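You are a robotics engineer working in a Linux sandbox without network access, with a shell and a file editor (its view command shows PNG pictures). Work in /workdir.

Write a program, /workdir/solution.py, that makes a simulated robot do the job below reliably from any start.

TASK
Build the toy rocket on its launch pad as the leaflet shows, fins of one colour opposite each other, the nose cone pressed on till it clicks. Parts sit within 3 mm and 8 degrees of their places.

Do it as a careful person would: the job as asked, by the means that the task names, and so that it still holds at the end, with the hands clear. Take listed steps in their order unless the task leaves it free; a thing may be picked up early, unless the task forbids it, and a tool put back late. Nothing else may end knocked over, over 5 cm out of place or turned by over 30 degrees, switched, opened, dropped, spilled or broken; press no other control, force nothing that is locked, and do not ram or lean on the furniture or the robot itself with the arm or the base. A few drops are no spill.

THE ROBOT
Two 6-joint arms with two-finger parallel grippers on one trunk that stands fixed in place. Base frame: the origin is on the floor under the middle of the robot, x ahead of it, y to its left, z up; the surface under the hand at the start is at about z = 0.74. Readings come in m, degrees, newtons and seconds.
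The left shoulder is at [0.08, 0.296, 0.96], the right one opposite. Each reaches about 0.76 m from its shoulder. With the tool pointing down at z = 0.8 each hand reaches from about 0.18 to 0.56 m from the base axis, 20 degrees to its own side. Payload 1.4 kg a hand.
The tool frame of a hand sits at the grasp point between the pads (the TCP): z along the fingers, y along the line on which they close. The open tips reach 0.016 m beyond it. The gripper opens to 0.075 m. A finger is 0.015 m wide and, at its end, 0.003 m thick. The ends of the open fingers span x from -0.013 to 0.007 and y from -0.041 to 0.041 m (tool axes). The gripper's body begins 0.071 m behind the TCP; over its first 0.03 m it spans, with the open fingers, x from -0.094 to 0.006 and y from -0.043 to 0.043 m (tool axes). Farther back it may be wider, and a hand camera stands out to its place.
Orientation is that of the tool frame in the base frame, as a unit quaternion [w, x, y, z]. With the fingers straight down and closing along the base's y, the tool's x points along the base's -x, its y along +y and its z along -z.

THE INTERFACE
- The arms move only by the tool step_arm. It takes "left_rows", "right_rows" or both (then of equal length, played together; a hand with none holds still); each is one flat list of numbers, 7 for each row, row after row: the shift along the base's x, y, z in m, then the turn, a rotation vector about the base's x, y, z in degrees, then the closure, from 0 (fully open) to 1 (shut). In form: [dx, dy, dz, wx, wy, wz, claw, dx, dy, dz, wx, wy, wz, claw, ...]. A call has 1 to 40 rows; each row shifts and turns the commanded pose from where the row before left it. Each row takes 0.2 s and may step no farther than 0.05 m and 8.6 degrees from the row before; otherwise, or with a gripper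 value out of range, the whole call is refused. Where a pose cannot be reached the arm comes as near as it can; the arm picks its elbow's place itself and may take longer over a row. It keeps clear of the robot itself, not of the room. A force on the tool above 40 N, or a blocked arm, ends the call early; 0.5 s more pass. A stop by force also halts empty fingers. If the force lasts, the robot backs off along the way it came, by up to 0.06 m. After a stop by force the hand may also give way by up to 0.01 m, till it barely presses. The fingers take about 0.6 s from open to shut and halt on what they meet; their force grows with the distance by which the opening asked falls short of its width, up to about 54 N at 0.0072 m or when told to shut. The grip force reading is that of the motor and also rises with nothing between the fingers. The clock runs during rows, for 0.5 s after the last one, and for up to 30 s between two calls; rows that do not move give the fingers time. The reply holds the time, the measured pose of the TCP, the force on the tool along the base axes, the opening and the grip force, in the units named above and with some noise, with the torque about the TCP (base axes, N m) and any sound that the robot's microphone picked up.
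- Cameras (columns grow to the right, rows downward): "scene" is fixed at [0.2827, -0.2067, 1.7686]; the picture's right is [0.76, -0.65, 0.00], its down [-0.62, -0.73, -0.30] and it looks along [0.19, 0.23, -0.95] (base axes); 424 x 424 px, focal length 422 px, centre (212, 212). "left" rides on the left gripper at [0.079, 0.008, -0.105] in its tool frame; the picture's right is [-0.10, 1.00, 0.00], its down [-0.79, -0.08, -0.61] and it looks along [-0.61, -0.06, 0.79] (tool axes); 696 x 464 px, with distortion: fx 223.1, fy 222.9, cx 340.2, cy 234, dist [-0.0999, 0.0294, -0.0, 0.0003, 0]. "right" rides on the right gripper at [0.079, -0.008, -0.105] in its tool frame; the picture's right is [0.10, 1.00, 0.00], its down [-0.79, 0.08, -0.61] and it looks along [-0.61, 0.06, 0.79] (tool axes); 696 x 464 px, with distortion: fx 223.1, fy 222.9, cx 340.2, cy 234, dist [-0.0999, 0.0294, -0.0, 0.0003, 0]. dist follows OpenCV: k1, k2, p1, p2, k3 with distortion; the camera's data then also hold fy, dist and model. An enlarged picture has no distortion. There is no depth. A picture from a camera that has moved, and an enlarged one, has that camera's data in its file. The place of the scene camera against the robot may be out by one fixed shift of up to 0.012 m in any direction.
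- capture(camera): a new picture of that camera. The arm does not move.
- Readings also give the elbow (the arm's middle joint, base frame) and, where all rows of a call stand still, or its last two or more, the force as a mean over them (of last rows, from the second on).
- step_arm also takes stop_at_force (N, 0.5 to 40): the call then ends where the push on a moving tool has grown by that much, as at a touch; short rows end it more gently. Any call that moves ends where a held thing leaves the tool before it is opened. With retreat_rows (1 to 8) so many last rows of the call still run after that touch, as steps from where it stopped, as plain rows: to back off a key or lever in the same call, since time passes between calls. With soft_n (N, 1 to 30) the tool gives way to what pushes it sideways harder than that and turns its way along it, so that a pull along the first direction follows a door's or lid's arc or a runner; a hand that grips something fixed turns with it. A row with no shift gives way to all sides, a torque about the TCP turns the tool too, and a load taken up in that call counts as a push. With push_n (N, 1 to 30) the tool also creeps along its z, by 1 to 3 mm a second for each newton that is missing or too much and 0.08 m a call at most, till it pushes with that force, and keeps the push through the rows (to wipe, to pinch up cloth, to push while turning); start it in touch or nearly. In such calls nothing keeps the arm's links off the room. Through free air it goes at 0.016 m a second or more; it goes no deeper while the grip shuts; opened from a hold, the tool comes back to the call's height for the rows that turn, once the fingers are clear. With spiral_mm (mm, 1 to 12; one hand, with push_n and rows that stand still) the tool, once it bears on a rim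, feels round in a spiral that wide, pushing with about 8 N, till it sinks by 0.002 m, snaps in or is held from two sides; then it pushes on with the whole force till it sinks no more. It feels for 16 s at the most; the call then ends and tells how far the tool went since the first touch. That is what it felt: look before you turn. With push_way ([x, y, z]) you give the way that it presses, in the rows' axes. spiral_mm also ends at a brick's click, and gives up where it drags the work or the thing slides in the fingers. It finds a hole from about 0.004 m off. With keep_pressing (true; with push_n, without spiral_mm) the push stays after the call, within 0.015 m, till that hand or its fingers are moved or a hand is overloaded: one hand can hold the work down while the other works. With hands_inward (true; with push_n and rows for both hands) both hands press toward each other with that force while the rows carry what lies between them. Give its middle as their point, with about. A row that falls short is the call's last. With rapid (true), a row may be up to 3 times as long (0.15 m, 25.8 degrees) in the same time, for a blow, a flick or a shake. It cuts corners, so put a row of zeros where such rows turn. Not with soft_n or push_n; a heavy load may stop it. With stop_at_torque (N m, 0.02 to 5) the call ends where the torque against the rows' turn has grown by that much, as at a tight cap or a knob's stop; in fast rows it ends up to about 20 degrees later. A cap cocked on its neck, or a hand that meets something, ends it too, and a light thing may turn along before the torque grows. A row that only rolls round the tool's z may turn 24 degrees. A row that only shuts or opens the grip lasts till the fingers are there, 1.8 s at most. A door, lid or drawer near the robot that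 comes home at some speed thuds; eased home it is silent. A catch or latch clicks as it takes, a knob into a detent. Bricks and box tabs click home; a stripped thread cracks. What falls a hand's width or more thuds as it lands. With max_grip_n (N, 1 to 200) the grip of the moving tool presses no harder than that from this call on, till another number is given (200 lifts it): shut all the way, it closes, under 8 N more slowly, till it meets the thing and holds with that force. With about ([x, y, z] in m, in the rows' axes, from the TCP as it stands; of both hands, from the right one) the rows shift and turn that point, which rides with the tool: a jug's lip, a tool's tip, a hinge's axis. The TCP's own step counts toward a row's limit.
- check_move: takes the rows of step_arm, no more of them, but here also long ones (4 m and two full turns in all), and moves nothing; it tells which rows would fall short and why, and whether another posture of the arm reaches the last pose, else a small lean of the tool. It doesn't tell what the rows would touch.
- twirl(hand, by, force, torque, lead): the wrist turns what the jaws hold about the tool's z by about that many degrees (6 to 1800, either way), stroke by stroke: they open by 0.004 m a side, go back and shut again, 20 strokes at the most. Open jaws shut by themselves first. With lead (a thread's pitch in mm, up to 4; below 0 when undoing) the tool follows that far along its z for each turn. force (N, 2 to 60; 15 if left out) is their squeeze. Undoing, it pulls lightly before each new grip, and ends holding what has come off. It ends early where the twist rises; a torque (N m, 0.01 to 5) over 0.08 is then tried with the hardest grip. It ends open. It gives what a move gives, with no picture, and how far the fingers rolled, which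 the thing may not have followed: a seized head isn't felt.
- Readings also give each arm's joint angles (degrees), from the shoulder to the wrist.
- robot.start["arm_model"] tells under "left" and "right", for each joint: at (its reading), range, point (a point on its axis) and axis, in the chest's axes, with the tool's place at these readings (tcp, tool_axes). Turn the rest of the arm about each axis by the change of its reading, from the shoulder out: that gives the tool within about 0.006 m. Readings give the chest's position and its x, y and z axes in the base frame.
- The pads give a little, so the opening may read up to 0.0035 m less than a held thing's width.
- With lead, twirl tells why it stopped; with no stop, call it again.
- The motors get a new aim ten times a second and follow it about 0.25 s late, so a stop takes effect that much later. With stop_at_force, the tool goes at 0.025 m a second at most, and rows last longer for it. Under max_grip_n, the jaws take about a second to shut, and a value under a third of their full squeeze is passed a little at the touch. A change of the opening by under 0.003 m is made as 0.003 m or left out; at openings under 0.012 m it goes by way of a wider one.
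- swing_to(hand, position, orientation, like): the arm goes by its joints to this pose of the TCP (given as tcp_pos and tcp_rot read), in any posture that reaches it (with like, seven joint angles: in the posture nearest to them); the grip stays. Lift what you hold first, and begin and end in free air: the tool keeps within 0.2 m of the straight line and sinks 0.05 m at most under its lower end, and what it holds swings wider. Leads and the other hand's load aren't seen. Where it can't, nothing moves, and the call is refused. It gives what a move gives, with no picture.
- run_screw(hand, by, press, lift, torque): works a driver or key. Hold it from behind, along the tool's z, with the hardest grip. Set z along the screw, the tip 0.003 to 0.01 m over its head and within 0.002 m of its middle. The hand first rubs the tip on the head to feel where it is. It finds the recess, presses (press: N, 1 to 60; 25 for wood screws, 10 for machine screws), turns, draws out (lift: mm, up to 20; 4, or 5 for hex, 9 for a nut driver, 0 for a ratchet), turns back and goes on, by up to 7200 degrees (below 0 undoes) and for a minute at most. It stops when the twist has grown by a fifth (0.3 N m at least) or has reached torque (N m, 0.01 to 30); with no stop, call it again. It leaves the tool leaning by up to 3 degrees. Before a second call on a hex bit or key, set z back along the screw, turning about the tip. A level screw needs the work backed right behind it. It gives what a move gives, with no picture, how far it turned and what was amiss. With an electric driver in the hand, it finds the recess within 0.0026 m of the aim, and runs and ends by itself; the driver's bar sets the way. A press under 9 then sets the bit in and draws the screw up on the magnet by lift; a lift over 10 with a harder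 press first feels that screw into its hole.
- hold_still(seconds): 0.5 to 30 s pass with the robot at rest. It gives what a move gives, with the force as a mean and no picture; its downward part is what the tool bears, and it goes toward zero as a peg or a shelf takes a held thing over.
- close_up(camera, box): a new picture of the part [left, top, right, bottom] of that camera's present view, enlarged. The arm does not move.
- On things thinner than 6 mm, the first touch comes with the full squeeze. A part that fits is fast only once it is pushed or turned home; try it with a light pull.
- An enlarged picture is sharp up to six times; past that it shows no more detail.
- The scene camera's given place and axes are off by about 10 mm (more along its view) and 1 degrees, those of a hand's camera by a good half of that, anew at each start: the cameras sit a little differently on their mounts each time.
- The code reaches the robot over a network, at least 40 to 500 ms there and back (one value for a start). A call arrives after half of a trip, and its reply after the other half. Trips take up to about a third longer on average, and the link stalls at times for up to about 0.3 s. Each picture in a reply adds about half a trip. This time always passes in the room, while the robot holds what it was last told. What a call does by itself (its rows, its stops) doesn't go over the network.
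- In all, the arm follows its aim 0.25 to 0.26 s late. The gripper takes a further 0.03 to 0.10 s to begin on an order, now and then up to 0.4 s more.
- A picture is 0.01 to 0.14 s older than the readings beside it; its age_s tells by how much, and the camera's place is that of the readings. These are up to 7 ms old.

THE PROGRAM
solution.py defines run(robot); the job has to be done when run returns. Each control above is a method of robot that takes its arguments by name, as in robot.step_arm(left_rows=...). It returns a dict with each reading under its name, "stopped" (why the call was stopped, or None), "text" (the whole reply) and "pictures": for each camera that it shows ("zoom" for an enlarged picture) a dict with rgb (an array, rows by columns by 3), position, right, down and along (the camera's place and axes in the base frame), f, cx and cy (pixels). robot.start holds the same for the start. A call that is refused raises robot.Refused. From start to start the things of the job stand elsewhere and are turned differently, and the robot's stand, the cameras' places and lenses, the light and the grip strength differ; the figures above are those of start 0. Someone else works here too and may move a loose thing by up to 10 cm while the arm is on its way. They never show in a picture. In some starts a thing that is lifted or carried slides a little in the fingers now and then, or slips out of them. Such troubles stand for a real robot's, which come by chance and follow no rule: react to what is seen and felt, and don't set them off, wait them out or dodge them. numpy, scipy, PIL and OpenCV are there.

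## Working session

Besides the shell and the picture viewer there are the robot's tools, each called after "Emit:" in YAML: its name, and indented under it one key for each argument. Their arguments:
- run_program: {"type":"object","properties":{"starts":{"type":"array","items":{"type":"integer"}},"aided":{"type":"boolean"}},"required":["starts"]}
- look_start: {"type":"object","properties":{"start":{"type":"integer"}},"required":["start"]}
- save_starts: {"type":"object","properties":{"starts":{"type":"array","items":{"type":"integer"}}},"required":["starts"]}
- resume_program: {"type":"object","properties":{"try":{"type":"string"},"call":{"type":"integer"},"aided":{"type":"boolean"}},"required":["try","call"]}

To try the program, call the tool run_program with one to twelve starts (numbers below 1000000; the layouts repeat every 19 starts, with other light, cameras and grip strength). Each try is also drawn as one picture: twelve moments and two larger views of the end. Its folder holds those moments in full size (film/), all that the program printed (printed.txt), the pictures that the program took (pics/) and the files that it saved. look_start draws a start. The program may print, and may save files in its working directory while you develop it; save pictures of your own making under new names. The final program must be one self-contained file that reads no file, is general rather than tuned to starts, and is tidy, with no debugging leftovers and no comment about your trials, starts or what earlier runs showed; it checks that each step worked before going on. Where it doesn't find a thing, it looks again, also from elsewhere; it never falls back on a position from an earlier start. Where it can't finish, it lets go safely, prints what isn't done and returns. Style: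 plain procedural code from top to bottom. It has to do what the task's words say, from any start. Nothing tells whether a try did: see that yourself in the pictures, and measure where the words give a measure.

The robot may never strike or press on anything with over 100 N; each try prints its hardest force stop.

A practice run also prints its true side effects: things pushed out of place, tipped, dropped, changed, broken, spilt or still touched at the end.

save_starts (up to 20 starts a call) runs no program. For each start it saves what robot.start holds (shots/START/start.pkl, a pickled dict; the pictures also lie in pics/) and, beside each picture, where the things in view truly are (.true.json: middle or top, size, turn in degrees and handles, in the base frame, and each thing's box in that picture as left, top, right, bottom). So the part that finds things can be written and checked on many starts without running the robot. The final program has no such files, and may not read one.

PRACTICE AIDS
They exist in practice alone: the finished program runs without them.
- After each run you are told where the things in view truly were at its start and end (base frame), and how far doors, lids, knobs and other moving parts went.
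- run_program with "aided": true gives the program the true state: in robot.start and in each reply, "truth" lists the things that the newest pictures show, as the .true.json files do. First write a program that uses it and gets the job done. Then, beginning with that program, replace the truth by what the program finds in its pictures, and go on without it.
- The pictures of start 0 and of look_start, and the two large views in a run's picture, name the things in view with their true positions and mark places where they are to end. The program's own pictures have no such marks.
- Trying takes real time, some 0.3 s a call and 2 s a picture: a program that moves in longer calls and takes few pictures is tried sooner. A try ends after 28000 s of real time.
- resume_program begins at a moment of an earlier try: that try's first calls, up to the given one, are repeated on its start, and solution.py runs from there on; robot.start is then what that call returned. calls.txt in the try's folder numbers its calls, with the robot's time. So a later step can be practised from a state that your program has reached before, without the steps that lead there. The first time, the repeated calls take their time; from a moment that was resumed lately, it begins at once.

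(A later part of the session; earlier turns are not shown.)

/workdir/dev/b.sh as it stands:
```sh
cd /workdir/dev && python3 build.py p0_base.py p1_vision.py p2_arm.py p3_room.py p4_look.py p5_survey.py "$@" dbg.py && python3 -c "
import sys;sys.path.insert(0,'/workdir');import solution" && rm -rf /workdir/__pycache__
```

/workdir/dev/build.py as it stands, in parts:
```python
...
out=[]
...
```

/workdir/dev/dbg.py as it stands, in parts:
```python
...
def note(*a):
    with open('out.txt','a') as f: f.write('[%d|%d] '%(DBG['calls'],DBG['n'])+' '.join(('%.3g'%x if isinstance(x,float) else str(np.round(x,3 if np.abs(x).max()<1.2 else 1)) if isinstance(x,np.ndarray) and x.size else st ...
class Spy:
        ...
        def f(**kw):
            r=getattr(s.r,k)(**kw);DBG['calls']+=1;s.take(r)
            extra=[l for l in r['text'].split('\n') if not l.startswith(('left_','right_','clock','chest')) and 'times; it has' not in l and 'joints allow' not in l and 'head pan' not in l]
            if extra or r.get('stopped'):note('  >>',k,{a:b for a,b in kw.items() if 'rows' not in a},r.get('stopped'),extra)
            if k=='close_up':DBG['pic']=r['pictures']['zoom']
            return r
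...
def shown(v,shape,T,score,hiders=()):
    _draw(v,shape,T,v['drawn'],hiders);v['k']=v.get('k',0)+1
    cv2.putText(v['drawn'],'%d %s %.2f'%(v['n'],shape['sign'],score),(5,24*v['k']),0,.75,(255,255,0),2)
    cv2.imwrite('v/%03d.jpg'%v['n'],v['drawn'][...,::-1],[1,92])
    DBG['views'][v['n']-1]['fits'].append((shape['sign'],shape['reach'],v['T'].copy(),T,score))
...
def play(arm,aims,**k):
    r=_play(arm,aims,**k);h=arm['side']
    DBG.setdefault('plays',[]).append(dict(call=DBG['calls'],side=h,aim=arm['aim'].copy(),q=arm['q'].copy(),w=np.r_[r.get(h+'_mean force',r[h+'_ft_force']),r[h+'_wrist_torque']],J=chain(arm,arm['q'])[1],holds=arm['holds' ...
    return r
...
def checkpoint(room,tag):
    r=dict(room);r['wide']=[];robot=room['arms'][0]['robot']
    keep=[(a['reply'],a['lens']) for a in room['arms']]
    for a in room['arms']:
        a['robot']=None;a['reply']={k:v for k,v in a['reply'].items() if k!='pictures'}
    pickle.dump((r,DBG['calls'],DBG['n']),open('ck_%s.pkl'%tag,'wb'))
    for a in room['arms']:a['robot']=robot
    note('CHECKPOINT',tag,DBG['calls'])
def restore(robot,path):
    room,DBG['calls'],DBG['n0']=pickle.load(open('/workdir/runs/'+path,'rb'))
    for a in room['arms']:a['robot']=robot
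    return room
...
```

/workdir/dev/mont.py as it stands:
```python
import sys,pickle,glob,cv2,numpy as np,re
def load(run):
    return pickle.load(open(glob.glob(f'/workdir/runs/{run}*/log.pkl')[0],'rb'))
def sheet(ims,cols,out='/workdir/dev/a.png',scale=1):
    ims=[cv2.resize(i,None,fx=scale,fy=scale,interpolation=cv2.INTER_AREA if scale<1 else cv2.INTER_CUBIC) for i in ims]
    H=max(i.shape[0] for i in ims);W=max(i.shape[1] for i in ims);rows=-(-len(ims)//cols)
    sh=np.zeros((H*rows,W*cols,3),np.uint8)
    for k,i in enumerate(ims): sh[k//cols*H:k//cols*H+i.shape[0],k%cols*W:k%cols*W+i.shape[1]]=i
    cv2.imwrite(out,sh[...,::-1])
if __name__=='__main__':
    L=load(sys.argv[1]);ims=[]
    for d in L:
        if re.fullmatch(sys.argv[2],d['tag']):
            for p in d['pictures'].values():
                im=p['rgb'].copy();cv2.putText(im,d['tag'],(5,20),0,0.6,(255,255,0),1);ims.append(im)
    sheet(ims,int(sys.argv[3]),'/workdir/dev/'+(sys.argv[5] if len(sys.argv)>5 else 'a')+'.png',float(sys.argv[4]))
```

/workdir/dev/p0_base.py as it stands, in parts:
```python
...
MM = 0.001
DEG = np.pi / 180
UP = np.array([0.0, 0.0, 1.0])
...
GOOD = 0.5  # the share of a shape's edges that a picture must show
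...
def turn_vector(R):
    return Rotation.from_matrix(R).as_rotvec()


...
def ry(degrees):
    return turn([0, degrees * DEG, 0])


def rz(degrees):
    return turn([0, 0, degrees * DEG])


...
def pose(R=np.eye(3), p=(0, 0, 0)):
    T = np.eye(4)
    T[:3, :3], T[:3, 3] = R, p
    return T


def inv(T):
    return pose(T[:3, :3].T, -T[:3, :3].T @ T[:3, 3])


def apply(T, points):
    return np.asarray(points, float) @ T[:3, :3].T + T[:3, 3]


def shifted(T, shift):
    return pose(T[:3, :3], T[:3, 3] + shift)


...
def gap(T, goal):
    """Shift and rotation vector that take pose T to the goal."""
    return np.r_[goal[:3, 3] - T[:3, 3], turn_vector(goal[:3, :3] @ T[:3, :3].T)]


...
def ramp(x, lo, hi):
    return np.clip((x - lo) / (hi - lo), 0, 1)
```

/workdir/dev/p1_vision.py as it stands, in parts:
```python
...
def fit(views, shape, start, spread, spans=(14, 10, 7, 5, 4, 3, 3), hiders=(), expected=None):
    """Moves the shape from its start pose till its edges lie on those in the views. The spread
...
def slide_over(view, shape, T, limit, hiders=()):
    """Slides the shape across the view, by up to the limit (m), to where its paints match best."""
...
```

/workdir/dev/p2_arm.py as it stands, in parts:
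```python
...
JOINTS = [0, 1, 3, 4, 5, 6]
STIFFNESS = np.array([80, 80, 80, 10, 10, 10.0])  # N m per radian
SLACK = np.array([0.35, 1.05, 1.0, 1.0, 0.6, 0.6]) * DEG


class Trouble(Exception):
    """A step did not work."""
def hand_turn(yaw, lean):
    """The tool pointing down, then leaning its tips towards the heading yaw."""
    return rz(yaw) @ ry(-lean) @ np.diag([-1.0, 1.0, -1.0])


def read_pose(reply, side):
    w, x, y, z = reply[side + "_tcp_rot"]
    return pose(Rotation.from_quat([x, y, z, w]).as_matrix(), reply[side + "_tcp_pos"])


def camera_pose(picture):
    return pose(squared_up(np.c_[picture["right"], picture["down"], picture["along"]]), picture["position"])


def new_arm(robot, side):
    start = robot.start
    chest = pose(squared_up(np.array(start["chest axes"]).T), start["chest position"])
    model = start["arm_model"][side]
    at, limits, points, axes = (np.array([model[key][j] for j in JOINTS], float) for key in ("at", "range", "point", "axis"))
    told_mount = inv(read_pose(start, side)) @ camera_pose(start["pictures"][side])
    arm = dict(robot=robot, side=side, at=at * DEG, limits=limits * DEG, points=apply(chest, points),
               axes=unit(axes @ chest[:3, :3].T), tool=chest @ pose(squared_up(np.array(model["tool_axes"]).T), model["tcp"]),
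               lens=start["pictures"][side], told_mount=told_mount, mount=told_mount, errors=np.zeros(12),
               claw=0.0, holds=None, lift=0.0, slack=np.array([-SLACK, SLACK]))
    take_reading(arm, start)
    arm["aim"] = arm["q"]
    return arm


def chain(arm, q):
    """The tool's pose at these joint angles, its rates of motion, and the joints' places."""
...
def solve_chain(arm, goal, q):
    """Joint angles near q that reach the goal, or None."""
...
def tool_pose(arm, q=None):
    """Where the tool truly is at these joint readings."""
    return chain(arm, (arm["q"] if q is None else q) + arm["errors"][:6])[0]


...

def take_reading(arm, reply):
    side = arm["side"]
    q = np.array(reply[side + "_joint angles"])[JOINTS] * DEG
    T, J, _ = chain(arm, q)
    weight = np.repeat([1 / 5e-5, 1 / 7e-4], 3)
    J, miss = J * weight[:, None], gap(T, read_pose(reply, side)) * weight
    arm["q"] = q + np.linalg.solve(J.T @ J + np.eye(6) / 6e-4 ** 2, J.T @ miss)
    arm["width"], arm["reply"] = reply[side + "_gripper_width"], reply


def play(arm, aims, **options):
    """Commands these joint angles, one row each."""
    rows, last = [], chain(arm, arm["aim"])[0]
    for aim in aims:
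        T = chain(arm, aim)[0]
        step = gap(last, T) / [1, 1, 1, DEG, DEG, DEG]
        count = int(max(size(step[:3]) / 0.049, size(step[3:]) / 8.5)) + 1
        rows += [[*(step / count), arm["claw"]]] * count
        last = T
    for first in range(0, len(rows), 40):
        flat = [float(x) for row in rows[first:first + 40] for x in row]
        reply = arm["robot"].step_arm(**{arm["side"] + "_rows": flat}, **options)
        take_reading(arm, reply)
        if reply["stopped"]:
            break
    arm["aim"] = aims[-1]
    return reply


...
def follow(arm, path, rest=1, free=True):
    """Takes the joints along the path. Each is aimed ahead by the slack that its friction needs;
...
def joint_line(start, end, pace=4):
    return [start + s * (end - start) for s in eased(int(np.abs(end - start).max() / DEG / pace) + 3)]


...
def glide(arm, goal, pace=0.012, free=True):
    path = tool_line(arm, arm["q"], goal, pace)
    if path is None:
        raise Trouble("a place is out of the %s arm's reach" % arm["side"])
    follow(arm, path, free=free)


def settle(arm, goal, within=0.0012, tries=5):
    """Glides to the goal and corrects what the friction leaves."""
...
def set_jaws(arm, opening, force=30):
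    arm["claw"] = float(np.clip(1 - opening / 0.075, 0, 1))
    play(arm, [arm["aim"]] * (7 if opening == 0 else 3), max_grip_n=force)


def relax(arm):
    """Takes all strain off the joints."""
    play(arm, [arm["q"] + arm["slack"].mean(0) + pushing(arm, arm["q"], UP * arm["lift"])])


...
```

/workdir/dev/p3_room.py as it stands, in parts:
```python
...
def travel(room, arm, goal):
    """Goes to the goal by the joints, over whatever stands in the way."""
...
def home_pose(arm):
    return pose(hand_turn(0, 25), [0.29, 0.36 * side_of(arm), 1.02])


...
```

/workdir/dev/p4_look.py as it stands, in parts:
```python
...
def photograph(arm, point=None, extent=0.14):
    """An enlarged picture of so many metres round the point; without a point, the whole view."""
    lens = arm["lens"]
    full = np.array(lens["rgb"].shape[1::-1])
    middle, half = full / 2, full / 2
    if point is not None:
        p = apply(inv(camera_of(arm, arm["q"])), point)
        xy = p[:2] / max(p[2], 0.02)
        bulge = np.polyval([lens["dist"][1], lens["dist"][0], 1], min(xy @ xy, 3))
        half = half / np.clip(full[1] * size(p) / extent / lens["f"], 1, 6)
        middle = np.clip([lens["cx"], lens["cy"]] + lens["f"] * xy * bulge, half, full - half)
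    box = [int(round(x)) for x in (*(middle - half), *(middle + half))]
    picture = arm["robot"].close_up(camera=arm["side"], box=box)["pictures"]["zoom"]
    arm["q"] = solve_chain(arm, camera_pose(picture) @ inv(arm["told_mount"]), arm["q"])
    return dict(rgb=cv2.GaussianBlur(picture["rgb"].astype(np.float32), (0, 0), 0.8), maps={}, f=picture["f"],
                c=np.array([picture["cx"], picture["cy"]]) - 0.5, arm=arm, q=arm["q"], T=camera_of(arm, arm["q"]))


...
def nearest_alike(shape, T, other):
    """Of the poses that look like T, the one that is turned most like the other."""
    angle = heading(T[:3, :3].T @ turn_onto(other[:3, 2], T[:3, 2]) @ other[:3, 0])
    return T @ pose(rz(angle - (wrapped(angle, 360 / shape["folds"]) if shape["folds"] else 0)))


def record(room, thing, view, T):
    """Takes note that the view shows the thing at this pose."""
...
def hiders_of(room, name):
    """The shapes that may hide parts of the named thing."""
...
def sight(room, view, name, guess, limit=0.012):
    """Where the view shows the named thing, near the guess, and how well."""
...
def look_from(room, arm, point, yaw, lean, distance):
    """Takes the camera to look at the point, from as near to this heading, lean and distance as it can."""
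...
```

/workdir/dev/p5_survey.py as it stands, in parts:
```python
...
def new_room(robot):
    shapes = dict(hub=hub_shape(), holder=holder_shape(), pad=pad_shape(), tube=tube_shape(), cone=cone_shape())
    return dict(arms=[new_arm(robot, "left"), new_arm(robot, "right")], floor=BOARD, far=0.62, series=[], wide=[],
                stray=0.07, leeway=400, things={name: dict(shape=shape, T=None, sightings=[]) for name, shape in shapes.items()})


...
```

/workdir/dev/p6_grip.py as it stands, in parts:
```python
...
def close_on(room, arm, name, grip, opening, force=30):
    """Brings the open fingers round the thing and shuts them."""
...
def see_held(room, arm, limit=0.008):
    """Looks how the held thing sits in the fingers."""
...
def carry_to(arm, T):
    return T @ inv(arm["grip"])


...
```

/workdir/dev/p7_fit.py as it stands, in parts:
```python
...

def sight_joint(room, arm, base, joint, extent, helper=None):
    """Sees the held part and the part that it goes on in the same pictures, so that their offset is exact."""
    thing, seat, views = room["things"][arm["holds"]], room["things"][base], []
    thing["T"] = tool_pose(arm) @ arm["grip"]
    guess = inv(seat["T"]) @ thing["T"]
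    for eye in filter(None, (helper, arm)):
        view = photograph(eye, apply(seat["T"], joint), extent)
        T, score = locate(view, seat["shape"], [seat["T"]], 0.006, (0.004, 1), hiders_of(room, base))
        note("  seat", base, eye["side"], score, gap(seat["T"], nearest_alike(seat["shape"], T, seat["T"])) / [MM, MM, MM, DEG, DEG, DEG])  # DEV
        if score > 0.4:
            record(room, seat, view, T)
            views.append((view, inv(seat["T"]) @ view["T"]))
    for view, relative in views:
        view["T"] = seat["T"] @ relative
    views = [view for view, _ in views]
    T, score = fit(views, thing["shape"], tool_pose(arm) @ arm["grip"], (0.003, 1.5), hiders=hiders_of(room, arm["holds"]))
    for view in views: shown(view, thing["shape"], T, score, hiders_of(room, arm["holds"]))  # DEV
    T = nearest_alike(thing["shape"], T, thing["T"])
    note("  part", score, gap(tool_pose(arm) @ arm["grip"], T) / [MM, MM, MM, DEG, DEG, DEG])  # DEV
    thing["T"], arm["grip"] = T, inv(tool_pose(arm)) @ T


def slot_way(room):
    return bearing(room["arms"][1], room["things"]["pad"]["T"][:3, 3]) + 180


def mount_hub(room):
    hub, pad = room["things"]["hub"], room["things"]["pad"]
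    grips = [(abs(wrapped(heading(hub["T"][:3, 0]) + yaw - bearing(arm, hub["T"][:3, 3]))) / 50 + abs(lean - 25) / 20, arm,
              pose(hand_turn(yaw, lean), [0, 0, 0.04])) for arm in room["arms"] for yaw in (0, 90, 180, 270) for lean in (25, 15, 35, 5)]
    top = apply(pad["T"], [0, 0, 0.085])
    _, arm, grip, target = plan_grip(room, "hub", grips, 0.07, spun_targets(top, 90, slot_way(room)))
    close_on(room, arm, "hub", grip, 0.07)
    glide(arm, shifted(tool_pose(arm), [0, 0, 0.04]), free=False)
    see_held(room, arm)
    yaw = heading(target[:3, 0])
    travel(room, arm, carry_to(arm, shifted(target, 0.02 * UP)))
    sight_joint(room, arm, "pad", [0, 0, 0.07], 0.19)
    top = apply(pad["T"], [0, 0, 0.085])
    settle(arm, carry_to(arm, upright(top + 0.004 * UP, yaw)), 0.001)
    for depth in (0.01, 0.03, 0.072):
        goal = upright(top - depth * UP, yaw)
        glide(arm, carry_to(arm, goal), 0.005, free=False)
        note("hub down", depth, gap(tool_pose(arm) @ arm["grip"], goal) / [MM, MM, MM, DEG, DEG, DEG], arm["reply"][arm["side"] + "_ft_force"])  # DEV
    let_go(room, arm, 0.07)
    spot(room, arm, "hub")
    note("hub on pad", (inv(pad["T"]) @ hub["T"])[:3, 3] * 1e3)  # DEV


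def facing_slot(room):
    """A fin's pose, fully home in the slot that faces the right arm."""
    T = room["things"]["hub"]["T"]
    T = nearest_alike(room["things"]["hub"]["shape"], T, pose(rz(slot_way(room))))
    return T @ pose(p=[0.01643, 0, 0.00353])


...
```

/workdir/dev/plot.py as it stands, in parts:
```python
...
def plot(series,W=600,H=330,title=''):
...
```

```bash
cd /workdir/dev && cat > x5.py <<'E'
def run(robot):
    room=new_room(robot);out={}
    for arm in room['arms']:
        travel(room,arm,home_pose(arm))
        follow(arm,joint_line(arm['q'],arm['q']-3*DEG));follow(arm,joint_line(arm['q'],arm['q']+3*DEG))
        base=arm['q'].copy();log=[]
        amp=SLACK+0.3*DEG
        for s in [*np.linspace(0.7,-1.3,14),*np.linspace(-1.3,1.3,17)[1:]]:
            play(arm,[base+s*amp]);log.append((arm['aim']-base,arm['q']-base,chain(arm,arm['q'])[1].T@np.r_[arm['reply'][arm['side']+'_ft_force'],arm['reply'][arm['side']+'_wrist_torque']]))
        out[arm['side']]=np.array(log)
    pickle.dump(out,open('tri.pkl','wb'))
E
sh b.sh p6_grip.py p7_fit.py x5.py; cat plot.py
```

```text
import cv2,numpy as np
def plot(series,W=600,H=330,title=''):
    im=np.full((H,W,3),255,np.uint8);al=np.vstack(series);lo=al.min(0);hi=al.max(0)+1e-9
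    f=lambda p:((p-lo)/(hi-lo)*[W-60,-(H-40)]+[45,H-20]).astype(int)
    for ax in(0,1):
        st=10**np.floor(np.log10((hi-lo)[ax]/2));st=st if (hi-lo)[ax]/st>5 else st/2
        for t in np.arange(np.ceil(lo[ax]/st),hi[ax]/st)*st:
            p=lo.copy();q=hi.copy();p[ax]=q[ax]=t;cv2.line(im,tuple(map(int,f(p))),tuple(map(int,f(q))),(225,225,225));cv2.putText(im,'%.3g'%t,tuple(map(int,f(p)+([-8,14] if ax==0 else [-42,4]))),0,.35,(0,0,0))
    for s,c in zip(series,[(255,0,0),(0,150,0),(0,0,255),(200,0,200),(0,170,170),(170,170,0)]*5):
        P=f(np.array(s));cv2.polylines(im,[P.astype(np.int32)],False,c,1,cv2.LINE_AA)
        for p in P:cv2.circle(im,tuple(map(int,p)),2,c,-1)
    cv2.putText(im,title,(60,14),0,.5,(0,0,0));return im
```

Emit:
run_program:
  starts: [0,2,9]

```text
start 0: the program ran to its end; ended at 59 s after 66 calls; force stops 0; side effects: none; picture: runs/012_start0/film.png
truly, at the start (base frame, m): launch pad middle [0.506, 0.139, 0.791], turned -101.0 degrees; fin hub middle [0.334, 0.049, 0.782], turned 176.0 degrees; yellow rocket fin middle [0.432, -0.074, 0.775], turned 178.0 degrees; blue rocket fin middle [0.431, -0.11, 0.775], turned 178.0 degrees; yellow rocket fin middle [0.43, -0.146, 0.775], turned 178.0 degrees; blue rocket fin middle [0.428, -0.182, 0.775], turned 178.0 degrees; rocket body tube middle [0.505, 0.363, 0.796], turned -22.0 degrees; nose cone middle [0.331, 0.306, 0.769], turned -128.0 degrees; green project board middle [0.426, 0.062, 0.744], turned -92.0 degrees; fin holder middle [0.429, -0.128, 0.756], turned -92.0 degrees
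truly, at the end (base frame, m): launch pad middle [0.506, 0.139, 0.791], turned -101.0 degrees; fin hub middle [0.334, 0.049, 0.782], turned 176.0 degrees; yellow rocket fin middle [0.432, -0.074, 0.775], turned 178.0 degrees; blue rocket fin middle [0.431, -0.11, 0.775], turned 178.0 degrees; yellow rocket fin middle [0.43, -0.146, 0.775], turned 178.0 degrees; blue rocket fin middle [0.428, -0.182, 0.775], turned 178.0 degrees; rocket body tube middle [0.505, 0.363, 0.796], turned -22.0 degrees; nose cone middle [0.331, 0.306, 0.769], turned -128.0 degrees; fin holder middle [0.429, -0.128, 0.756], turned -92.0 degrees; green project board middle [0.426, 0.062, 0.744], turned -92.0 degrees

start 2: the program ran to its end; ended at 62 s after 66 calls; force stops 0; side effects: none; picture: runs/012_start2/film.png
truly, at the start (base frame, m): launch pad middle [0.535, -0.082, 0.79], turned 103.0 degrees; fin hub middle [0.355, 0.069, 0.782], turned -153.0 degrees; yellow rocket fin middle [0.382, -0.179, 0.775], turned 179.0 degrees; blue rocket fin middle [0.382, -0.215, 0.775], turned 179.0 degrees; yellow rocket fin middle [0.381, -0.251, 0.775], turned 179.0 degrees; blue rocket fin middle [0.38, -0.287, 0.775], turned 179.0 degrees; rocket body tube middle [0.393, 0.152, 0.796], turned 149.0 degrees; nose cone middle [0.494, 0.232, 0.769], turned -176.0 degrees; fin holder middle [0.379, -0.233, 0.756], turned -91.0 degrees; green project board middle [0.373, -0.043, 0.744], turned -91.0 degrees
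truly, at the end (base frame, m): launch pad middle [0.535, -0.082, 0.79], turned 103.0 degrees; fin hub middle [0.355, 0.069, 0.782], turned -153.0 degrees; yellow rocket fin middle [0.382, -0.179, 0.775], turned 179.0 degrees; blue rocket fin middle [0.382, -0.215, 0.775], turned 179.0 degrees; yellow rocket fin middle [0.381, -0.251, 0.775], turned 179.0 degrees; blue rocket fin middle [0.38, -0.287, 0.775], turned 179.0 degrees; rocket body tube middle [0.393, 0.152, 0.796], turned 149.0 degrees; nose cone middle [0.494, 0.232, 0.769], turned -176.0 degrees; fin holder middle [0.379, -0.233, 0.756], turned -91.0 degrees; green project board middle [0.373, -0.043, 0.744], turned -91.0 degrees

start 9: the program ran to its end; ended at 75 s after 66 calls; force stops 0; side effects: none; picture: runs/012_start9/film.png
truly, at the start (base frame, m): launch pad middle [0.488, 0.15, 0.791], turned 74.0 degrees; fin hub middle [0.273, 0.14, 0.782], turned 32.0 degrees; yellow rocket fin middle [0.359, -0.047, 0.775], turned 180.0 degrees; blue rocket fin middle [0.359, -0.083, 0.775], turned 180.0 degrees; yellow rocket fin middle [0.359, -0.119, 0.775], turned 180.0 degrees; blue rocket fin middle [0.359, -0.155, 0.775], turned 180.0 degrees; rocket body tube middle [0.413, 0.491, 0.761], turned -3.0 degrees; nose cone middle [0.382, 0.233, 0.769], turned -55.0 degrees; fin holder middle [0.357, -0.101, 0.756], turned -90.0 degrees; green project board middle [0.347, 0.089, 0.744], turned -90.0 degrees
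truly, at the end (base frame, m): launch pad middle [0.488, 0.15, 0.791], turned 74.0 degrees; fin hub middle [0.273, 0.14, 0.782], turned 32.0 degrees; yellow rocket fin middle [0.359, -0.047, 0.775], turned 180.0 degrees; blue rocket fin middle [0.359, -0.083, 0.775], turned 180.0 degrees; yellow rocket fin middle [0.359, -0.119, 0.775], turned 180.0 degrees; blue rocket fin middle [0.359, -0.155, 0.775], turned 180.0 degrees; rocket body tube middle [0.413, 0.491, 0.761], turned -3.0 degrees; nose cone middle [0.382, 0.233, 0.769], turned -55.0 degrees; fin holder middle [0.357, -0.101, 0.756], turned -90.0 degrees; green project board middle [0.347, 0.089, 0.744], turned -90.0 degrees
```

```bash
cd /workdir/dev && cat > l2.py <<'E'
import pickle,numpy as np
from plot import plot
from mont import sheet
ims=[]
for j in range(6):
    for side in('left','right'):
        S=[]
        for st in (0,2,9):
            L=np.degrees(pickle.load(open('/workdir/runs/012_start%d/tri.pkl'%st,'rb'))[side])
            S.append(np.c_[L[:,0,j]-L[:,1,j],L[:,1,j]])
        ims.append(plot(S,440,300,'J%d %s read vs lead'%(j+1,side)))
sheet(ims,4)
k=[]
for st in (0,2,9):
  for side in('left','right'):
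    L=pickle.load(open('/workdir/runs/012_start%d/tri.pkl'%st,'rb'))[side]
    print(st,side,[np.round(np.polyfit(L[:,0,j]-L[:,1,j],L[:,2,j],1),2).tolist() for j in range(6)])
E
python3 l2.py
```

```text
0 left [[-12.28, 0.02], [-14.89, -0.02], [-16.89, 0.03], [-1.53, 0.03], [5.62, -0.01], [-3.98, 0.01]]
0 right [[-14.09, 0.03], [-22.84, -0.04], [-26.87, -0.04], [-7.47, 0.02], [5.82, -0.01], [-4.3, 0.0]]
2 left [[-17.2, 0.03], [-19.22, -0.05], [-24.64, -0.04], [-7.34, -0.01], [7.57, 0.01], [-5.3, -0.0]]
2 right [[-15.59, 0.02], [-22.01, 0.04], [-27.04, -0.02], [-7.86, 0.02], [3.74, 0.01], [-4.59, 0.0]]
9 left [[-10.47, 0.0], [-17.71, 0.04], [-25.35, 0.06], [-7.88, 0.04], [5.24, 0.01], [-4.86, 0.01]]
9 right [[-29.43, 0.1], [-18.35, 0.01], [-21.82, 0.06], [-3.15, -0.0], [9.98, -0.02], [-7.4, 0.02]]
```

View /workdir/dev/a.png

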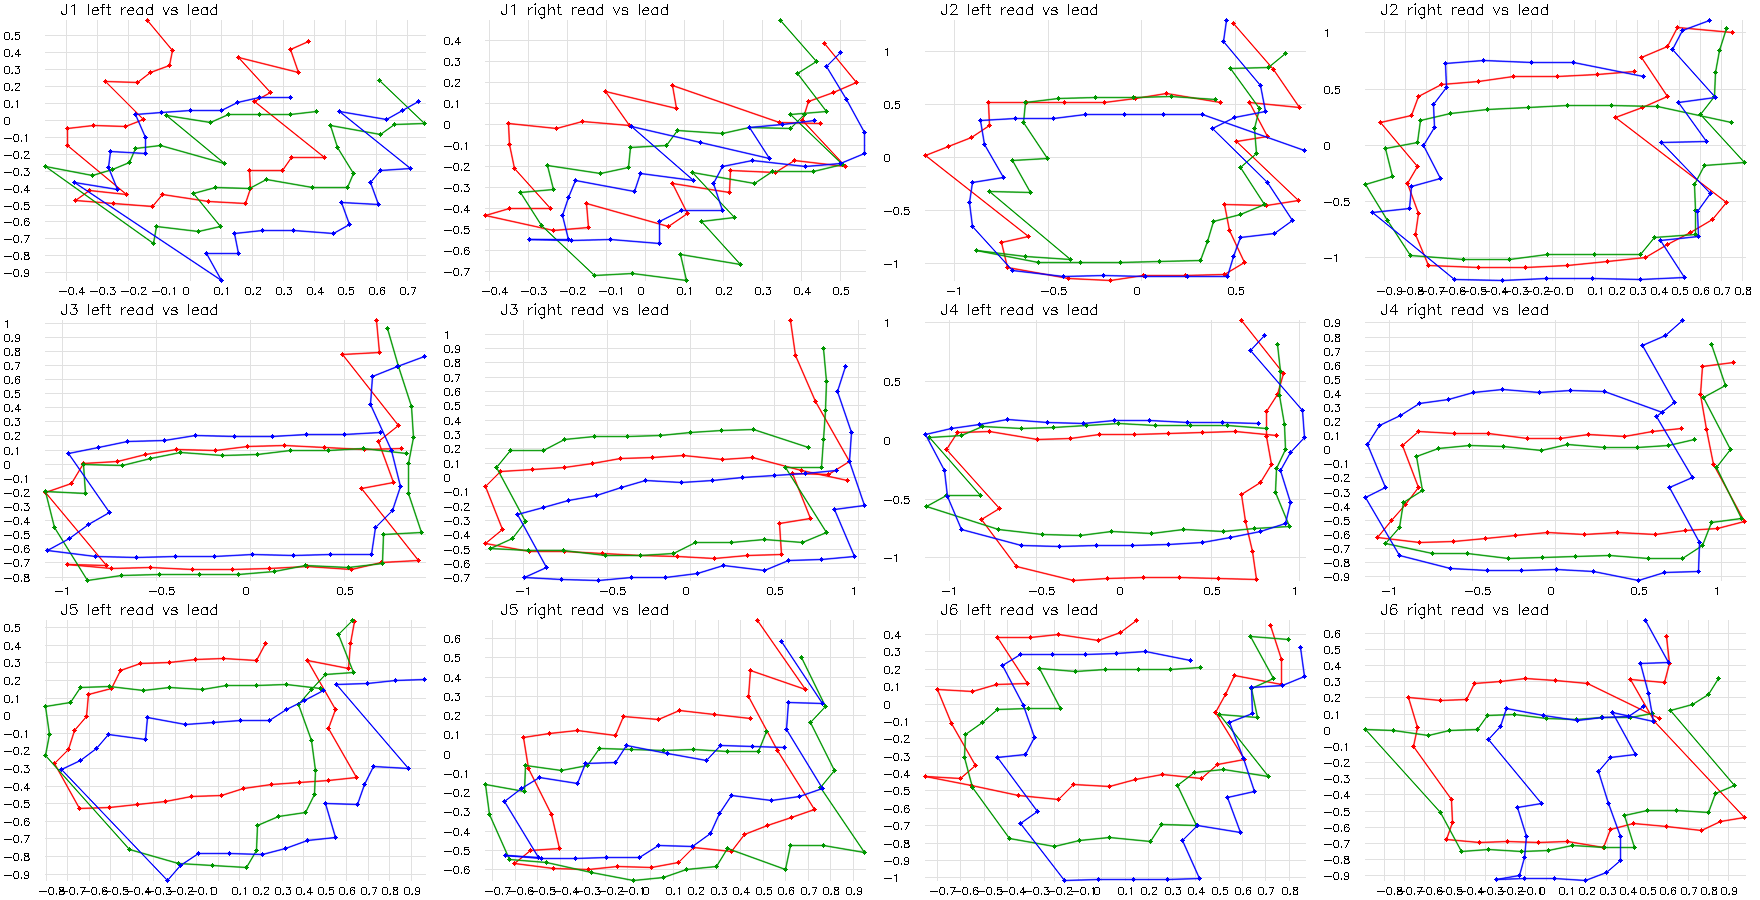

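```bash
cd /workdir/dev && python3 - <<'E'
s=open('p2_arm.py').read()
s=s.replace('''SLACK = np.array([0.35, 1.05, 1.0, 1.0, 0.6, 0.6]) * DEG
''','''SLACK = np.array([0.45, 1.05, 1.0, 1.0, 0.65, 0.6]) * DEG  # how far friction makes a joint trail its aim
BACKLASH = np.array([0.12, 0.04, 0.03, 0.04, 0.07, 0.03]) * DEG  # how far its reading runs ahead of it
''')
s=s.replace('''    take_reading(arm, start)
    arm["aim"] = arm["q"]
    return arm''','''    arm["q"] = arm["aim"] = read_joints(arm, start)
    take_reading(arm, start)
    return arm''')
old=s[s.index("def take_reading("):s.index("def play(")]
new='''def read_joints(arm, reply):
    """The joint readings, made finer with the tool's pose."""
    q = np.array(reply[arm["side"] + "_joint angles"])[JOINTS] * DEG
    T, J, _ = chain(arm, q)
    weight = np.repeat([1 / 5e-5, 1 / 7e-4], 3)
    J, miss = J * weight[:, None], gap(T, read_pose(reply, arm["side"])) * weight
    return q + np.linalg.solve(J.T @ J + np.eye(6) / 6e-4 ** 2, J.T @ miss)


def past_backlash(arm, read):
    """Where the joints are, given what their motors read."""
    lead = arm["aim"] - read - arm["slack"].mean(0)
    return np.where(np.abs(lead) > SLACK / 2, read - np.sign(lead) * BACKLASH, np.clip(arm["q"], read - BACKLASH, read + BACKLASH))


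def take_reading(arm, reply):
    arm["q"] = past_backlash(arm, read_joints(arm, reply))
    arm["width"], arm["reply"] = reply[arm["side"] + "_gripper_width"], reply


'''
s=s.replace(old,new)
s=s.replace('''    for first in range(0, len(rows), 40):''','''    arm["aim"] = aims[-1]
    for first in range(0, len(rows), 40):''').replace('''            break
    arm["aim"] = aims[-1]
    return reply''','''            break
    return reply''')
open('p2_arm.py','w').write(s)
s=open('p4_look.py').read()
s=s.replace('''arm["q"] = solve_chain(arm, camera_pose(picture) @ inv(arm["told_mount"]), arm["q"])''','''arm["q"] = past_backlash(arm, solve_chain(arm, camera_pose(picture) @ inv(arm["told_mount"]), arm["q"]))''')
open('p4_look.py','w').write(s)
s=open('p7_fit.py').read()
old=s[s.index("def sight_joint("):s.index("def slot_way")]
new='''def sight_joint(room, arm, base, height, extent, helper=None):
    """Sees the held part and the part that it goes on in the same pictures, so that their offset is exact."""
    thing, seat, views = room["things"][arm["holds"]], room["things"][base], []
    seat["sightings"] = []
    for eye in filter(None, (helper, arm)):
        thing["T"] = tool_pose(arm) @ arm["grip"]
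        view = photograph(eye, apply(seat["T"], height * UP), extent)
        T, score = sight(room, view, base, seat["T"])
        if score < GOOD:
            raise Trouble("the %s can't be seen" % base)
        record(room, seat, view, T)
        views.append((view, inv(seat["T"]) @ view["T"]))
    for view, relative in views:
        view["T"] = seat["T"] @ relative
    views, hiders = [view for view, _ in views], hiders_of(room, arm["holds"])
    thing["T"] = tool_pose(arm) @ arm["grip"]
    starts = [thing["T"], slide_over(views[0], thing["shape"], thing["T"], 0.01, hiders)[1]]
    T, score = max((fit(views, thing["shape"], T, (0.004, 2), hiders=hiders) for T in starts), key=lambda f: f[1])
    for view in views: shown(view, thing["shape"], T, score, hiders)  # DEV
    T = nearest_alike(thing["shape"], T, thing["T"])
    note("  part", score, gap(thing["T"], T) / [MM, MM, MM, DEG, DEG, DEG])  # DEV
    thing["T"], arm["grip"] = T, inv(tool_pose(arm)) @ T


'''
s=s.replace(old,new).replace('sight_joint(room, arm, "pad", [0, 0, 0.07], 0.19)','sight_joint(room, arm, "pad", 0.07, 0.19)')
s=s[:s.index("def facing_slot")]+'''def slot_mouth(room):
    """A fin's pose just as it enters the slot that faces the right arm."""
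    hub = room["things"]["hub"]
    return nearest_alike(hub["shape"], hub["T"], pose(rz(slot_way(room)))) @ pose(p=[0.01645, 0, 0.0497])


def held_pose(arm):
    return tool_pose(arm) @ arm["grip"]


def offset_from(arm, T):
    """Where the held thing is, in the axes of this pose."""
    return (inv(T) @ held_pose(arm))[:3, 3]


def trim_sideways(arm, mouth):
    """Rolls the wrist, which moves the held thing sideways more finely than any other joint can."""
    q, roll = arm["q"].copy(), np.eye(6)[5]
    side = [(inv(mouth) @ tool_pose(arm, q + roll * angle) @ arm["grip"])[1, 3] for angle in (0, DEG)]
    wanted = q[5] - side[0] / (side[1] - side[0]) * DEG
    for _ in range(6):
        if abs(arm["q"][5] - wanted) < 0.25 * DEG:
            break
        follow(arm, [arm["q"] + roll * (wanted - arm["q"][5])], free=False)
    note("trim", side[0] * 1e3, (side[1] - side[0]) * 1e3, "left", (arm["q"][5] - wanted) / DEG, (arm["q"] - q) / DEG)  # DEV


def bring_fin(room, name):
    helper, arm = room["arms"]
    close_on(room, arm, name, pose(hand_turn(180, 35), [0.025, 0, 0.03]), 0.022)
    glide(arm, shifted(tool_pose(arm), [0, 0, 0.03]), 0.006, free=False)
    see_held(room, arm)
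    travel(room, arm, carry_to(arm, slot_mouth(room) @ pose(ry(-6), [0.008, 0, 0.012])))
    set_jaws(helper, 0.02)
    look_from(room, helper, slot_mouth(room)[:3, 3], slot_way(room) + 90, 45, 0.24)
'''
open('p7_fit.py','w').write(s)
E
cat > x6.py <<'E'
def off(room,arm):
    g=inv(slot_mouth(room))@held_pose(arm)
    return np.r_[g[:3,3]*1e3,turn_vector(g[:3,:3])/DEG].round(2)
def run(robot):
    room=restore(robot,'011_start0/ck_hub.pkl')
    helper,arm=room['arms']
    bring_fin(room,'yellow fin 1');note('off',off(room,arm));checkpoint(room,'fin')
    def J(tag):
        note(tag,'read',off(room,arm),arm['reply']['right_ft_force']);sight_joint(room,arm,'hub',0.045,0.115,helper);note(tag,'seen',off(room,arm))
    J('first')
    for attempt in range(5):
        for k in range(3):
            settle(arm,carry_to(arm,slot_mouth(room)@pose(ry(-6),[0.0002,0,0.003])),0.001);relax(arm);J('hover')
            o=offset_from(arm,slot_mouth(room))
            if abs(o[1])<0.002 and -0.001<o[0]<0.0015 and 0.001<o[2]<0.005:break
        mouth=slot_mouth(room)
        trim_sideways(arm,mouth);J('trimmed')
        q=arm['q'].copy();rate=(tool_pose(arm,q+np.eye(6)[1]*DEG)@arm['grip']-held_pose(arm))[2,3]
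        h=offset_from(arm,slot_mouth(room))[2]
        mid=arm['slack'].mean(0);aims=[]
        for depth in np.linspace(-h+0.001,0.005,10):
            a=q+mid;a[1]=q[1]+arm['slack'][1,1]-(h+depth)/rate*DEG
            a[3]=q[3]+mid[3]+ramp(depth,0,0.004)*1.5*DEG
            aims.append(a)
        play(arm,aims+aims[-1:]);note('moved',(arm['q']-q)/DEG);J('down')
        if offset_from(arm,slot_mouth(room))[2]<-0.0015:
            glide(arm,carry_to(arm,slot_mouth(room)@pose(p=[0,0,-0.012])),0.003,free=False);J('straight')
        glide(arm,carry_to(arm,slot_mouth(room)@pose(ry(-3),[0.0,0,0.012])),0.004,free=False)
        glide(arm,carry_to(arm,slot_mouth(room)@pose(ry(-6),[0.006,0.003*(-1)**attempt,0.012])),free=False)
E
sh b.sh p6_grip.py p7_fit.py x6.py
```

```text
(no output)
```

Emit:
resume_program:
  try: "011_start0"
  call: 102

```text
start 0: the program ran to its end; ended at 276 s after 125 calls; force stops 0; side effects: rk fin0 is still touched; picture: runs/013_start0/film.png
truly, at the start (base frame, m): launch pad middle [0.506, 0.139, 0.791], turned -101.0 degrees; fin hub middle [0.334, 0.049, 0.782], turned 176.0 degrees; yellow rocket fin middle [0.432, -0.074, 0.775], turned 178.0 degrees; blue rocket fin middle [0.431, -0.11, 0.775], turned 178.0 degrees; yellow rocket fin middle [0.43, -0.146, 0.775], turned 178.0 degrees; blue rocket fin middle [0.428, -0.182, 0.775], turned 178.0 degrees; rocket body tube middle [0.505, 0.363, 0.796], turned -22.0 degrees; nose cone middle [0.331, 0.306, 0.769], turned -128.0 degrees; green project board middle [0.426, 0.062, 0.744], turned -92.0 degrees; fin holder middle [0.429, -0.128, 0.756], turned -92.0 degrees
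truly, at the end (base frame, m): launch pad middle [0.454, 0.054, 0.791], turned -118.0 degrees; fin hub middle [0.455, 0.054, 0.796], turned -138.0 degrees; yellow rocket fin middle [0.423, 0.023, 0.847], turned -138.0 degrees; blue rocket fin middle [0.431, -0.109, 0.775], turned 178.0 degrees; yellow rocket fin middle [0.429, -0.145, 0.775], turned 178.0 degrees; blue rocket fin middle [0.428, -0.181, 0.775], turned 178.0 degrees; rocket body tube middle [0.505, 0.363, 0.796], turned -22.0 degrees; nose cone middle [0.331, 0.306, 0.769], turned -128.0 degrees; green project board middle [0.426, 0.062, 0.744], turned -92.0 degrees; fin holder middle [0.428, -0.127, 0.756], turned -92.0 degrees; rocket leaflet middle [0.772, -0.054, 0.873], turned -73.0 degrees
```

```bash
cd /workdir && grep -v "  sight\|  part" runs/013_start0/out.txt | cut -c1-170; grep "  sight\|  part" runs/013_start0/out.txt | head -24 | cut -c1-150
```

```text
[102|0] travel left [0.29 0.36 1.02] routes [15.4] 11.9
[104|0] travel right [ 0.397 -0.066  0.83 ] routes [35.5] 20
[114|2] at grip yellow fin 1 [ 0.302 -1.175 -0.784]
[116|2] width 3.2 33.9
[118|3] travel right [0.421 0.033 0.856] routes [ 8.1 10.4] 8.39
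[120|3] look from left 0.667
[120|3] travel left [0.365 0.134 0.918] routes [27.3] 20
[121|3] off [ 9.7 -1.  12.8 -0.1 -6.1  0. ]
[121|3] CHECKPOINT fin 121
[121|3] first read [ 9.7 -1.  12.8 -0.1 -6.1  0. ] [-0.1, -0.4, 2.1]
[123|5] first seen [ 7.6 -2.2  4.9  0.6 -5.  -0.3]
[130|5] hover read [-1.  -1.2  4.2 -0.1 -5.9  0. ] [-1.2, -1.6, -0.5]
[132|7] hover seen [-0.6 -2.   3.8 -0.1 -6.2  0.3]
[134|7] trim -2 -0.689 left 0.138 [ 0.   0.  -0.1  0.   0.  -2.8]
[134|7] trimmed read [-1.2 -0.1  4.4  1.2 -6.   2.7] [-1.1, 0.3, -0.6]
[136|9] trimmed seen [-0.6 -0.5  3.9  1.1 -6.   3.4]
[137|9] moved [ 0.     0.607 -0.008  0.051  0.     0.052]
[137|9] down read [ 1.2 -0.6 -1.5  1.  -6.7  3.4] [-1.8, -0.1, 0.4]
[139|11] down seen [ 0.3 -0.  -1.5  1.3 -7.3  2.4]
[140|11] straight read [ -1.6  -0.7 -15.6   0.1  -0.2  -0.1] [2.3, 2.9, -1.1]
[142|13] straight seen [ -0.6  -2.3 -16.   -1.1   1.2   2.2]
[146|13] hover read [-0.2 -0.6  3.7 -0.1 -6.  -0.2] [-1.4, -0.6, 1.0]
[148|15] hover seen [ 0.2 -0.4  3.5 -0.  -6.8 -1. ]
[149|15] trim -0.372 -0.679 left 0.242 [ 0.     0.    -0.055  0.     0.    -0.306]
[149|15] trimmed read [-0.2 -0.2  3.8  0.1 -6.8 -0.8] [-0.2, -0.3, -0.4]
[151|17] trimmed seen [ 0.2 -0.4  3.6  0.2 -7.  -0.5]
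[152|17] moved [ 0.     0.367 -0.035 -0.001  0.     0.1  ]
[152|17] down read [ 0.9 -0.5  0.6  0.1 -7.3 -0.6] [-2.9, -2.0, 2.3]
[154|19] down seen [ 0.9 -0.5  1.1  0.3 -7.3 -0.6]
[163|19] hover read [-0.3 -0.5  2.2  0.1 -6.1 -0. ] [-0.4, 0.0, -0.7]
[165|21] hover seen [ 0.5 -1.3  0.8  0.2 -6.1  0.4]
[172|21] hover read [-0.3 -1.   2.2  0.  -6.   0.1] [-0.6, -0.5, -0.5]
[174|23] hover seen [ 0.4 -1.   1.5  0.  -6.2  0. ]
[180|23] trim -1.03 -0.687 left 0.307 [ 0.031  0.007 -0.115  0.009  0.    -1.188]
[180|23] trimmed read [-0.2 -0.5  2.1  0.6 -6.1  1.1] [-1.3, 0.0, 0.2]
[182|25] trimmed seen [ 0.1 -0.3  1.8  0.5 -6.1  0.8]
[183|25] moved [ 0.     0.198 -0.121  0.019  0.     0.108]
[183|25] down read [ 0.  -0.4  0.7  0.5 -6.2  0.7] [-1.5, -1.3, 2.8]
[185|27] down seen [ 0.3 -0.3  1.   0.4 -6.2  0.7]
[190|27] hover read [ 0.4  0.5  3.3  0.  -6.  -0. ] [-0.7, -1.4, 0.0]
[192|29] hover seen [ 1.   0.5  2.7  0.  -6.   0.3]
[198|29] trim 0.471 -0.689 left 0.397 [ 0.     0.    -0.124  0.     0.     1.081]
[198|29] trimmed read [ 0.2 -0.2  3.4 -0.4 -5.9 -0.6] [-1.0, -1.1, 0.1]
[200|31] trimmed seen [ 0.8 -0.2  2.8 -0.5 -6.1 -0.5]
[201|31] moved [ 0.     0.306 -0.169  0.026  0.     0.119]
[201|31] down read [ 0.7 -0.3  1.1 -0.5 -6.2 -0.6] [-2.6, -1.1, 1.9]
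[203|33] down seen [ 1.6  1.2  0.6  0.6 -6.5 -2.2]
[212|33] hover read [-1.2 -1.2  4.1 -0.  -6.   0. ] [-0.2, -1.1, -1.1]
[214|35] hover seen [-0.4 -0.5  2.6 -0.1 -6.2 -0.4]
[220|35] trim -0.544 -0.699 left 0.36 [ 0.     0.    -0.095  0.029  0.    -0.419]
[220|35] trimmed read [-0.8 -0.2  3.1  0.1 -6.2 -0. ] [-2.1, -1.8, -0.5]
[222|37] trimmed seen [-0.4 -0.2  2.7  0.1 -6.2  0.1]
[223|37] moved [ 0.     0.409 -0.139  0.124  0.     0.075]
[223|37] down read [ 0.4 -0.3 -0.2  0.1 -6.6  0. ] [-2.2, -2.4, 1.9]
[225|39] down seen [ 0.3 -0.2  0.1  0.2 -6.6  0.2]
[227|39] END 294 14.2
[106|1]   sight yellow fin 1 right [0.838] [ 2.  -0.3  4.4 -0.2  2.5  0.3]
[108|2]   sight yellow fin 1 right [0.866] [ 0.7 -1.5 -0.1 -0.2  0.1 -0.1]
[118|3]   sight yellow fin 1 right [0.746] [-0.6  1.4  1.4  0.2 -0.8  0. ]
[122|4]   sight hub left [0.921] [-0.7 -1.8 -1.5 -0.1 -0.  -0.4]
[123|5]   sight hub right [0.92] [-0.2  0.3  8.4  0.8  0.   0.5]
[123|5]   part 0.764 [ 0.6  0.5  0.2  1.3 -1.9 -0.1]
[131|6]   sight hub left [0.879] [-2.9  4.8  1.6 -0.4 -0.1 -0.8]
[132|7]   sight hub right [0.908] [ 3.9 -6.5 -4.9  0.3  0.3  0.8]
[132|7]   part 0.642 [ 0.045  0.324  0.048  0.177 -0.18   0.191]
[135|8]   sight hub left [0.889] [-6.3  8.9  9.3 -0.4 -0.4 -1.1]
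[136|9]   sight hub right [0.9] [ 6.7 -7.9 -8.1  0.4  0.2  1.1]
[136|9]   part 0.65 [-0.252  0.501  0.082  0.342 -0.099  0.674]
[138|10]   sight hub left [0.854] [-7.4  8.5  9.1 -0.1 -0.7 -0.6]
[139|11]   sight hub right [0.906] [ 6.4 -7.9 -8.5  0.6  0.4  1. ]
[139|11]   part 0.647 [ 0.37  -0.215 -0.138 -0.092 -0.136 -0.597]
[141|12]   sight hub left [0.859] [-7.8  7.7  8.4 -1.  -0.  -0.9]
[142|13]   sight hub right [0.945] [ 8.1 -6.4 -6.9  0.5  0.2  1. ]
[142|13]   part 0.65 [-0.9  1.8  1.1  1.5 -0.1  2.2]
[147|14]   sight hub left [0.888] [-6.7  6.7  7.2 -0.4 -0.1 -0.4]
[148|15]   sight hub right [0.942] [ 5.5 -6.  -6.6  0.5  0.1  1.1]
[148|15]   part 0.628 [-0.497 -0.806 -0.458 -0.515  0.494 -0.231]
[150|16]   sight hub left [0.89] [-5.4  5.5  6.4 -0.6 -0.1 -1. ]
[151|17]   sight hub right [0.936] [ 4.6 -4.7 -5.6  0.6 -0.   1.2]
[151|17]   part 0.613 [-0.25  -0.074  0.068 -0.055  0.063  0.216]
```

```bash
cd /workdir && ls runs/013_start0/pics | head -5; ls runs/013_start0/pics | wc -l; cat > dev/z.py <<'E'
import sys,glob,cv2,pickle,numpy as np
sys.path.insert(0,'/workdir/dev')
from mont import sheet
d=glob.glob('/workdir/runs/%s*'%sys.argv[1])[0];F=sorted(glob.glob(d+'/pics/*zoom*.png'))
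D=pickle.load(open(d+'/dbg.pkl','rb'))['views'];ims=[]
P=np.array(eval(sys.argv[2]))*1e-3;sign=sys.argv[3];half=int(sys.argv[4])
for n in map(int,sys.argv[5:]):
    v=D[n-1];f=[f for f in v['fits'] if f[0]==sign][-1]
    p=(np.linalg.inv(f[2])@f[3]@np.r_[P,1])[:3];u=p[:2]/p[2]*v['f']+v['c']
    for src in (F[n-1-len(D)],d+'/v/%03d.jpg'%n):
        im=cv2.imread(src)[...,::-1]
        ims.append(cv2.getRectSubPix(im,(2*half,2*half),tuple(map(float,u))))
sheet(ims,min(len(ims),4),scale=200/half)
E
python3 dev/z.py 013 "(2,0,2)" yellow 55 10 11 18 19 26 27 38 39
```

```text
124_zoom.json
124_zoom.png
129_zoom.json
129_zoom.png
131_zoom.json
80
```

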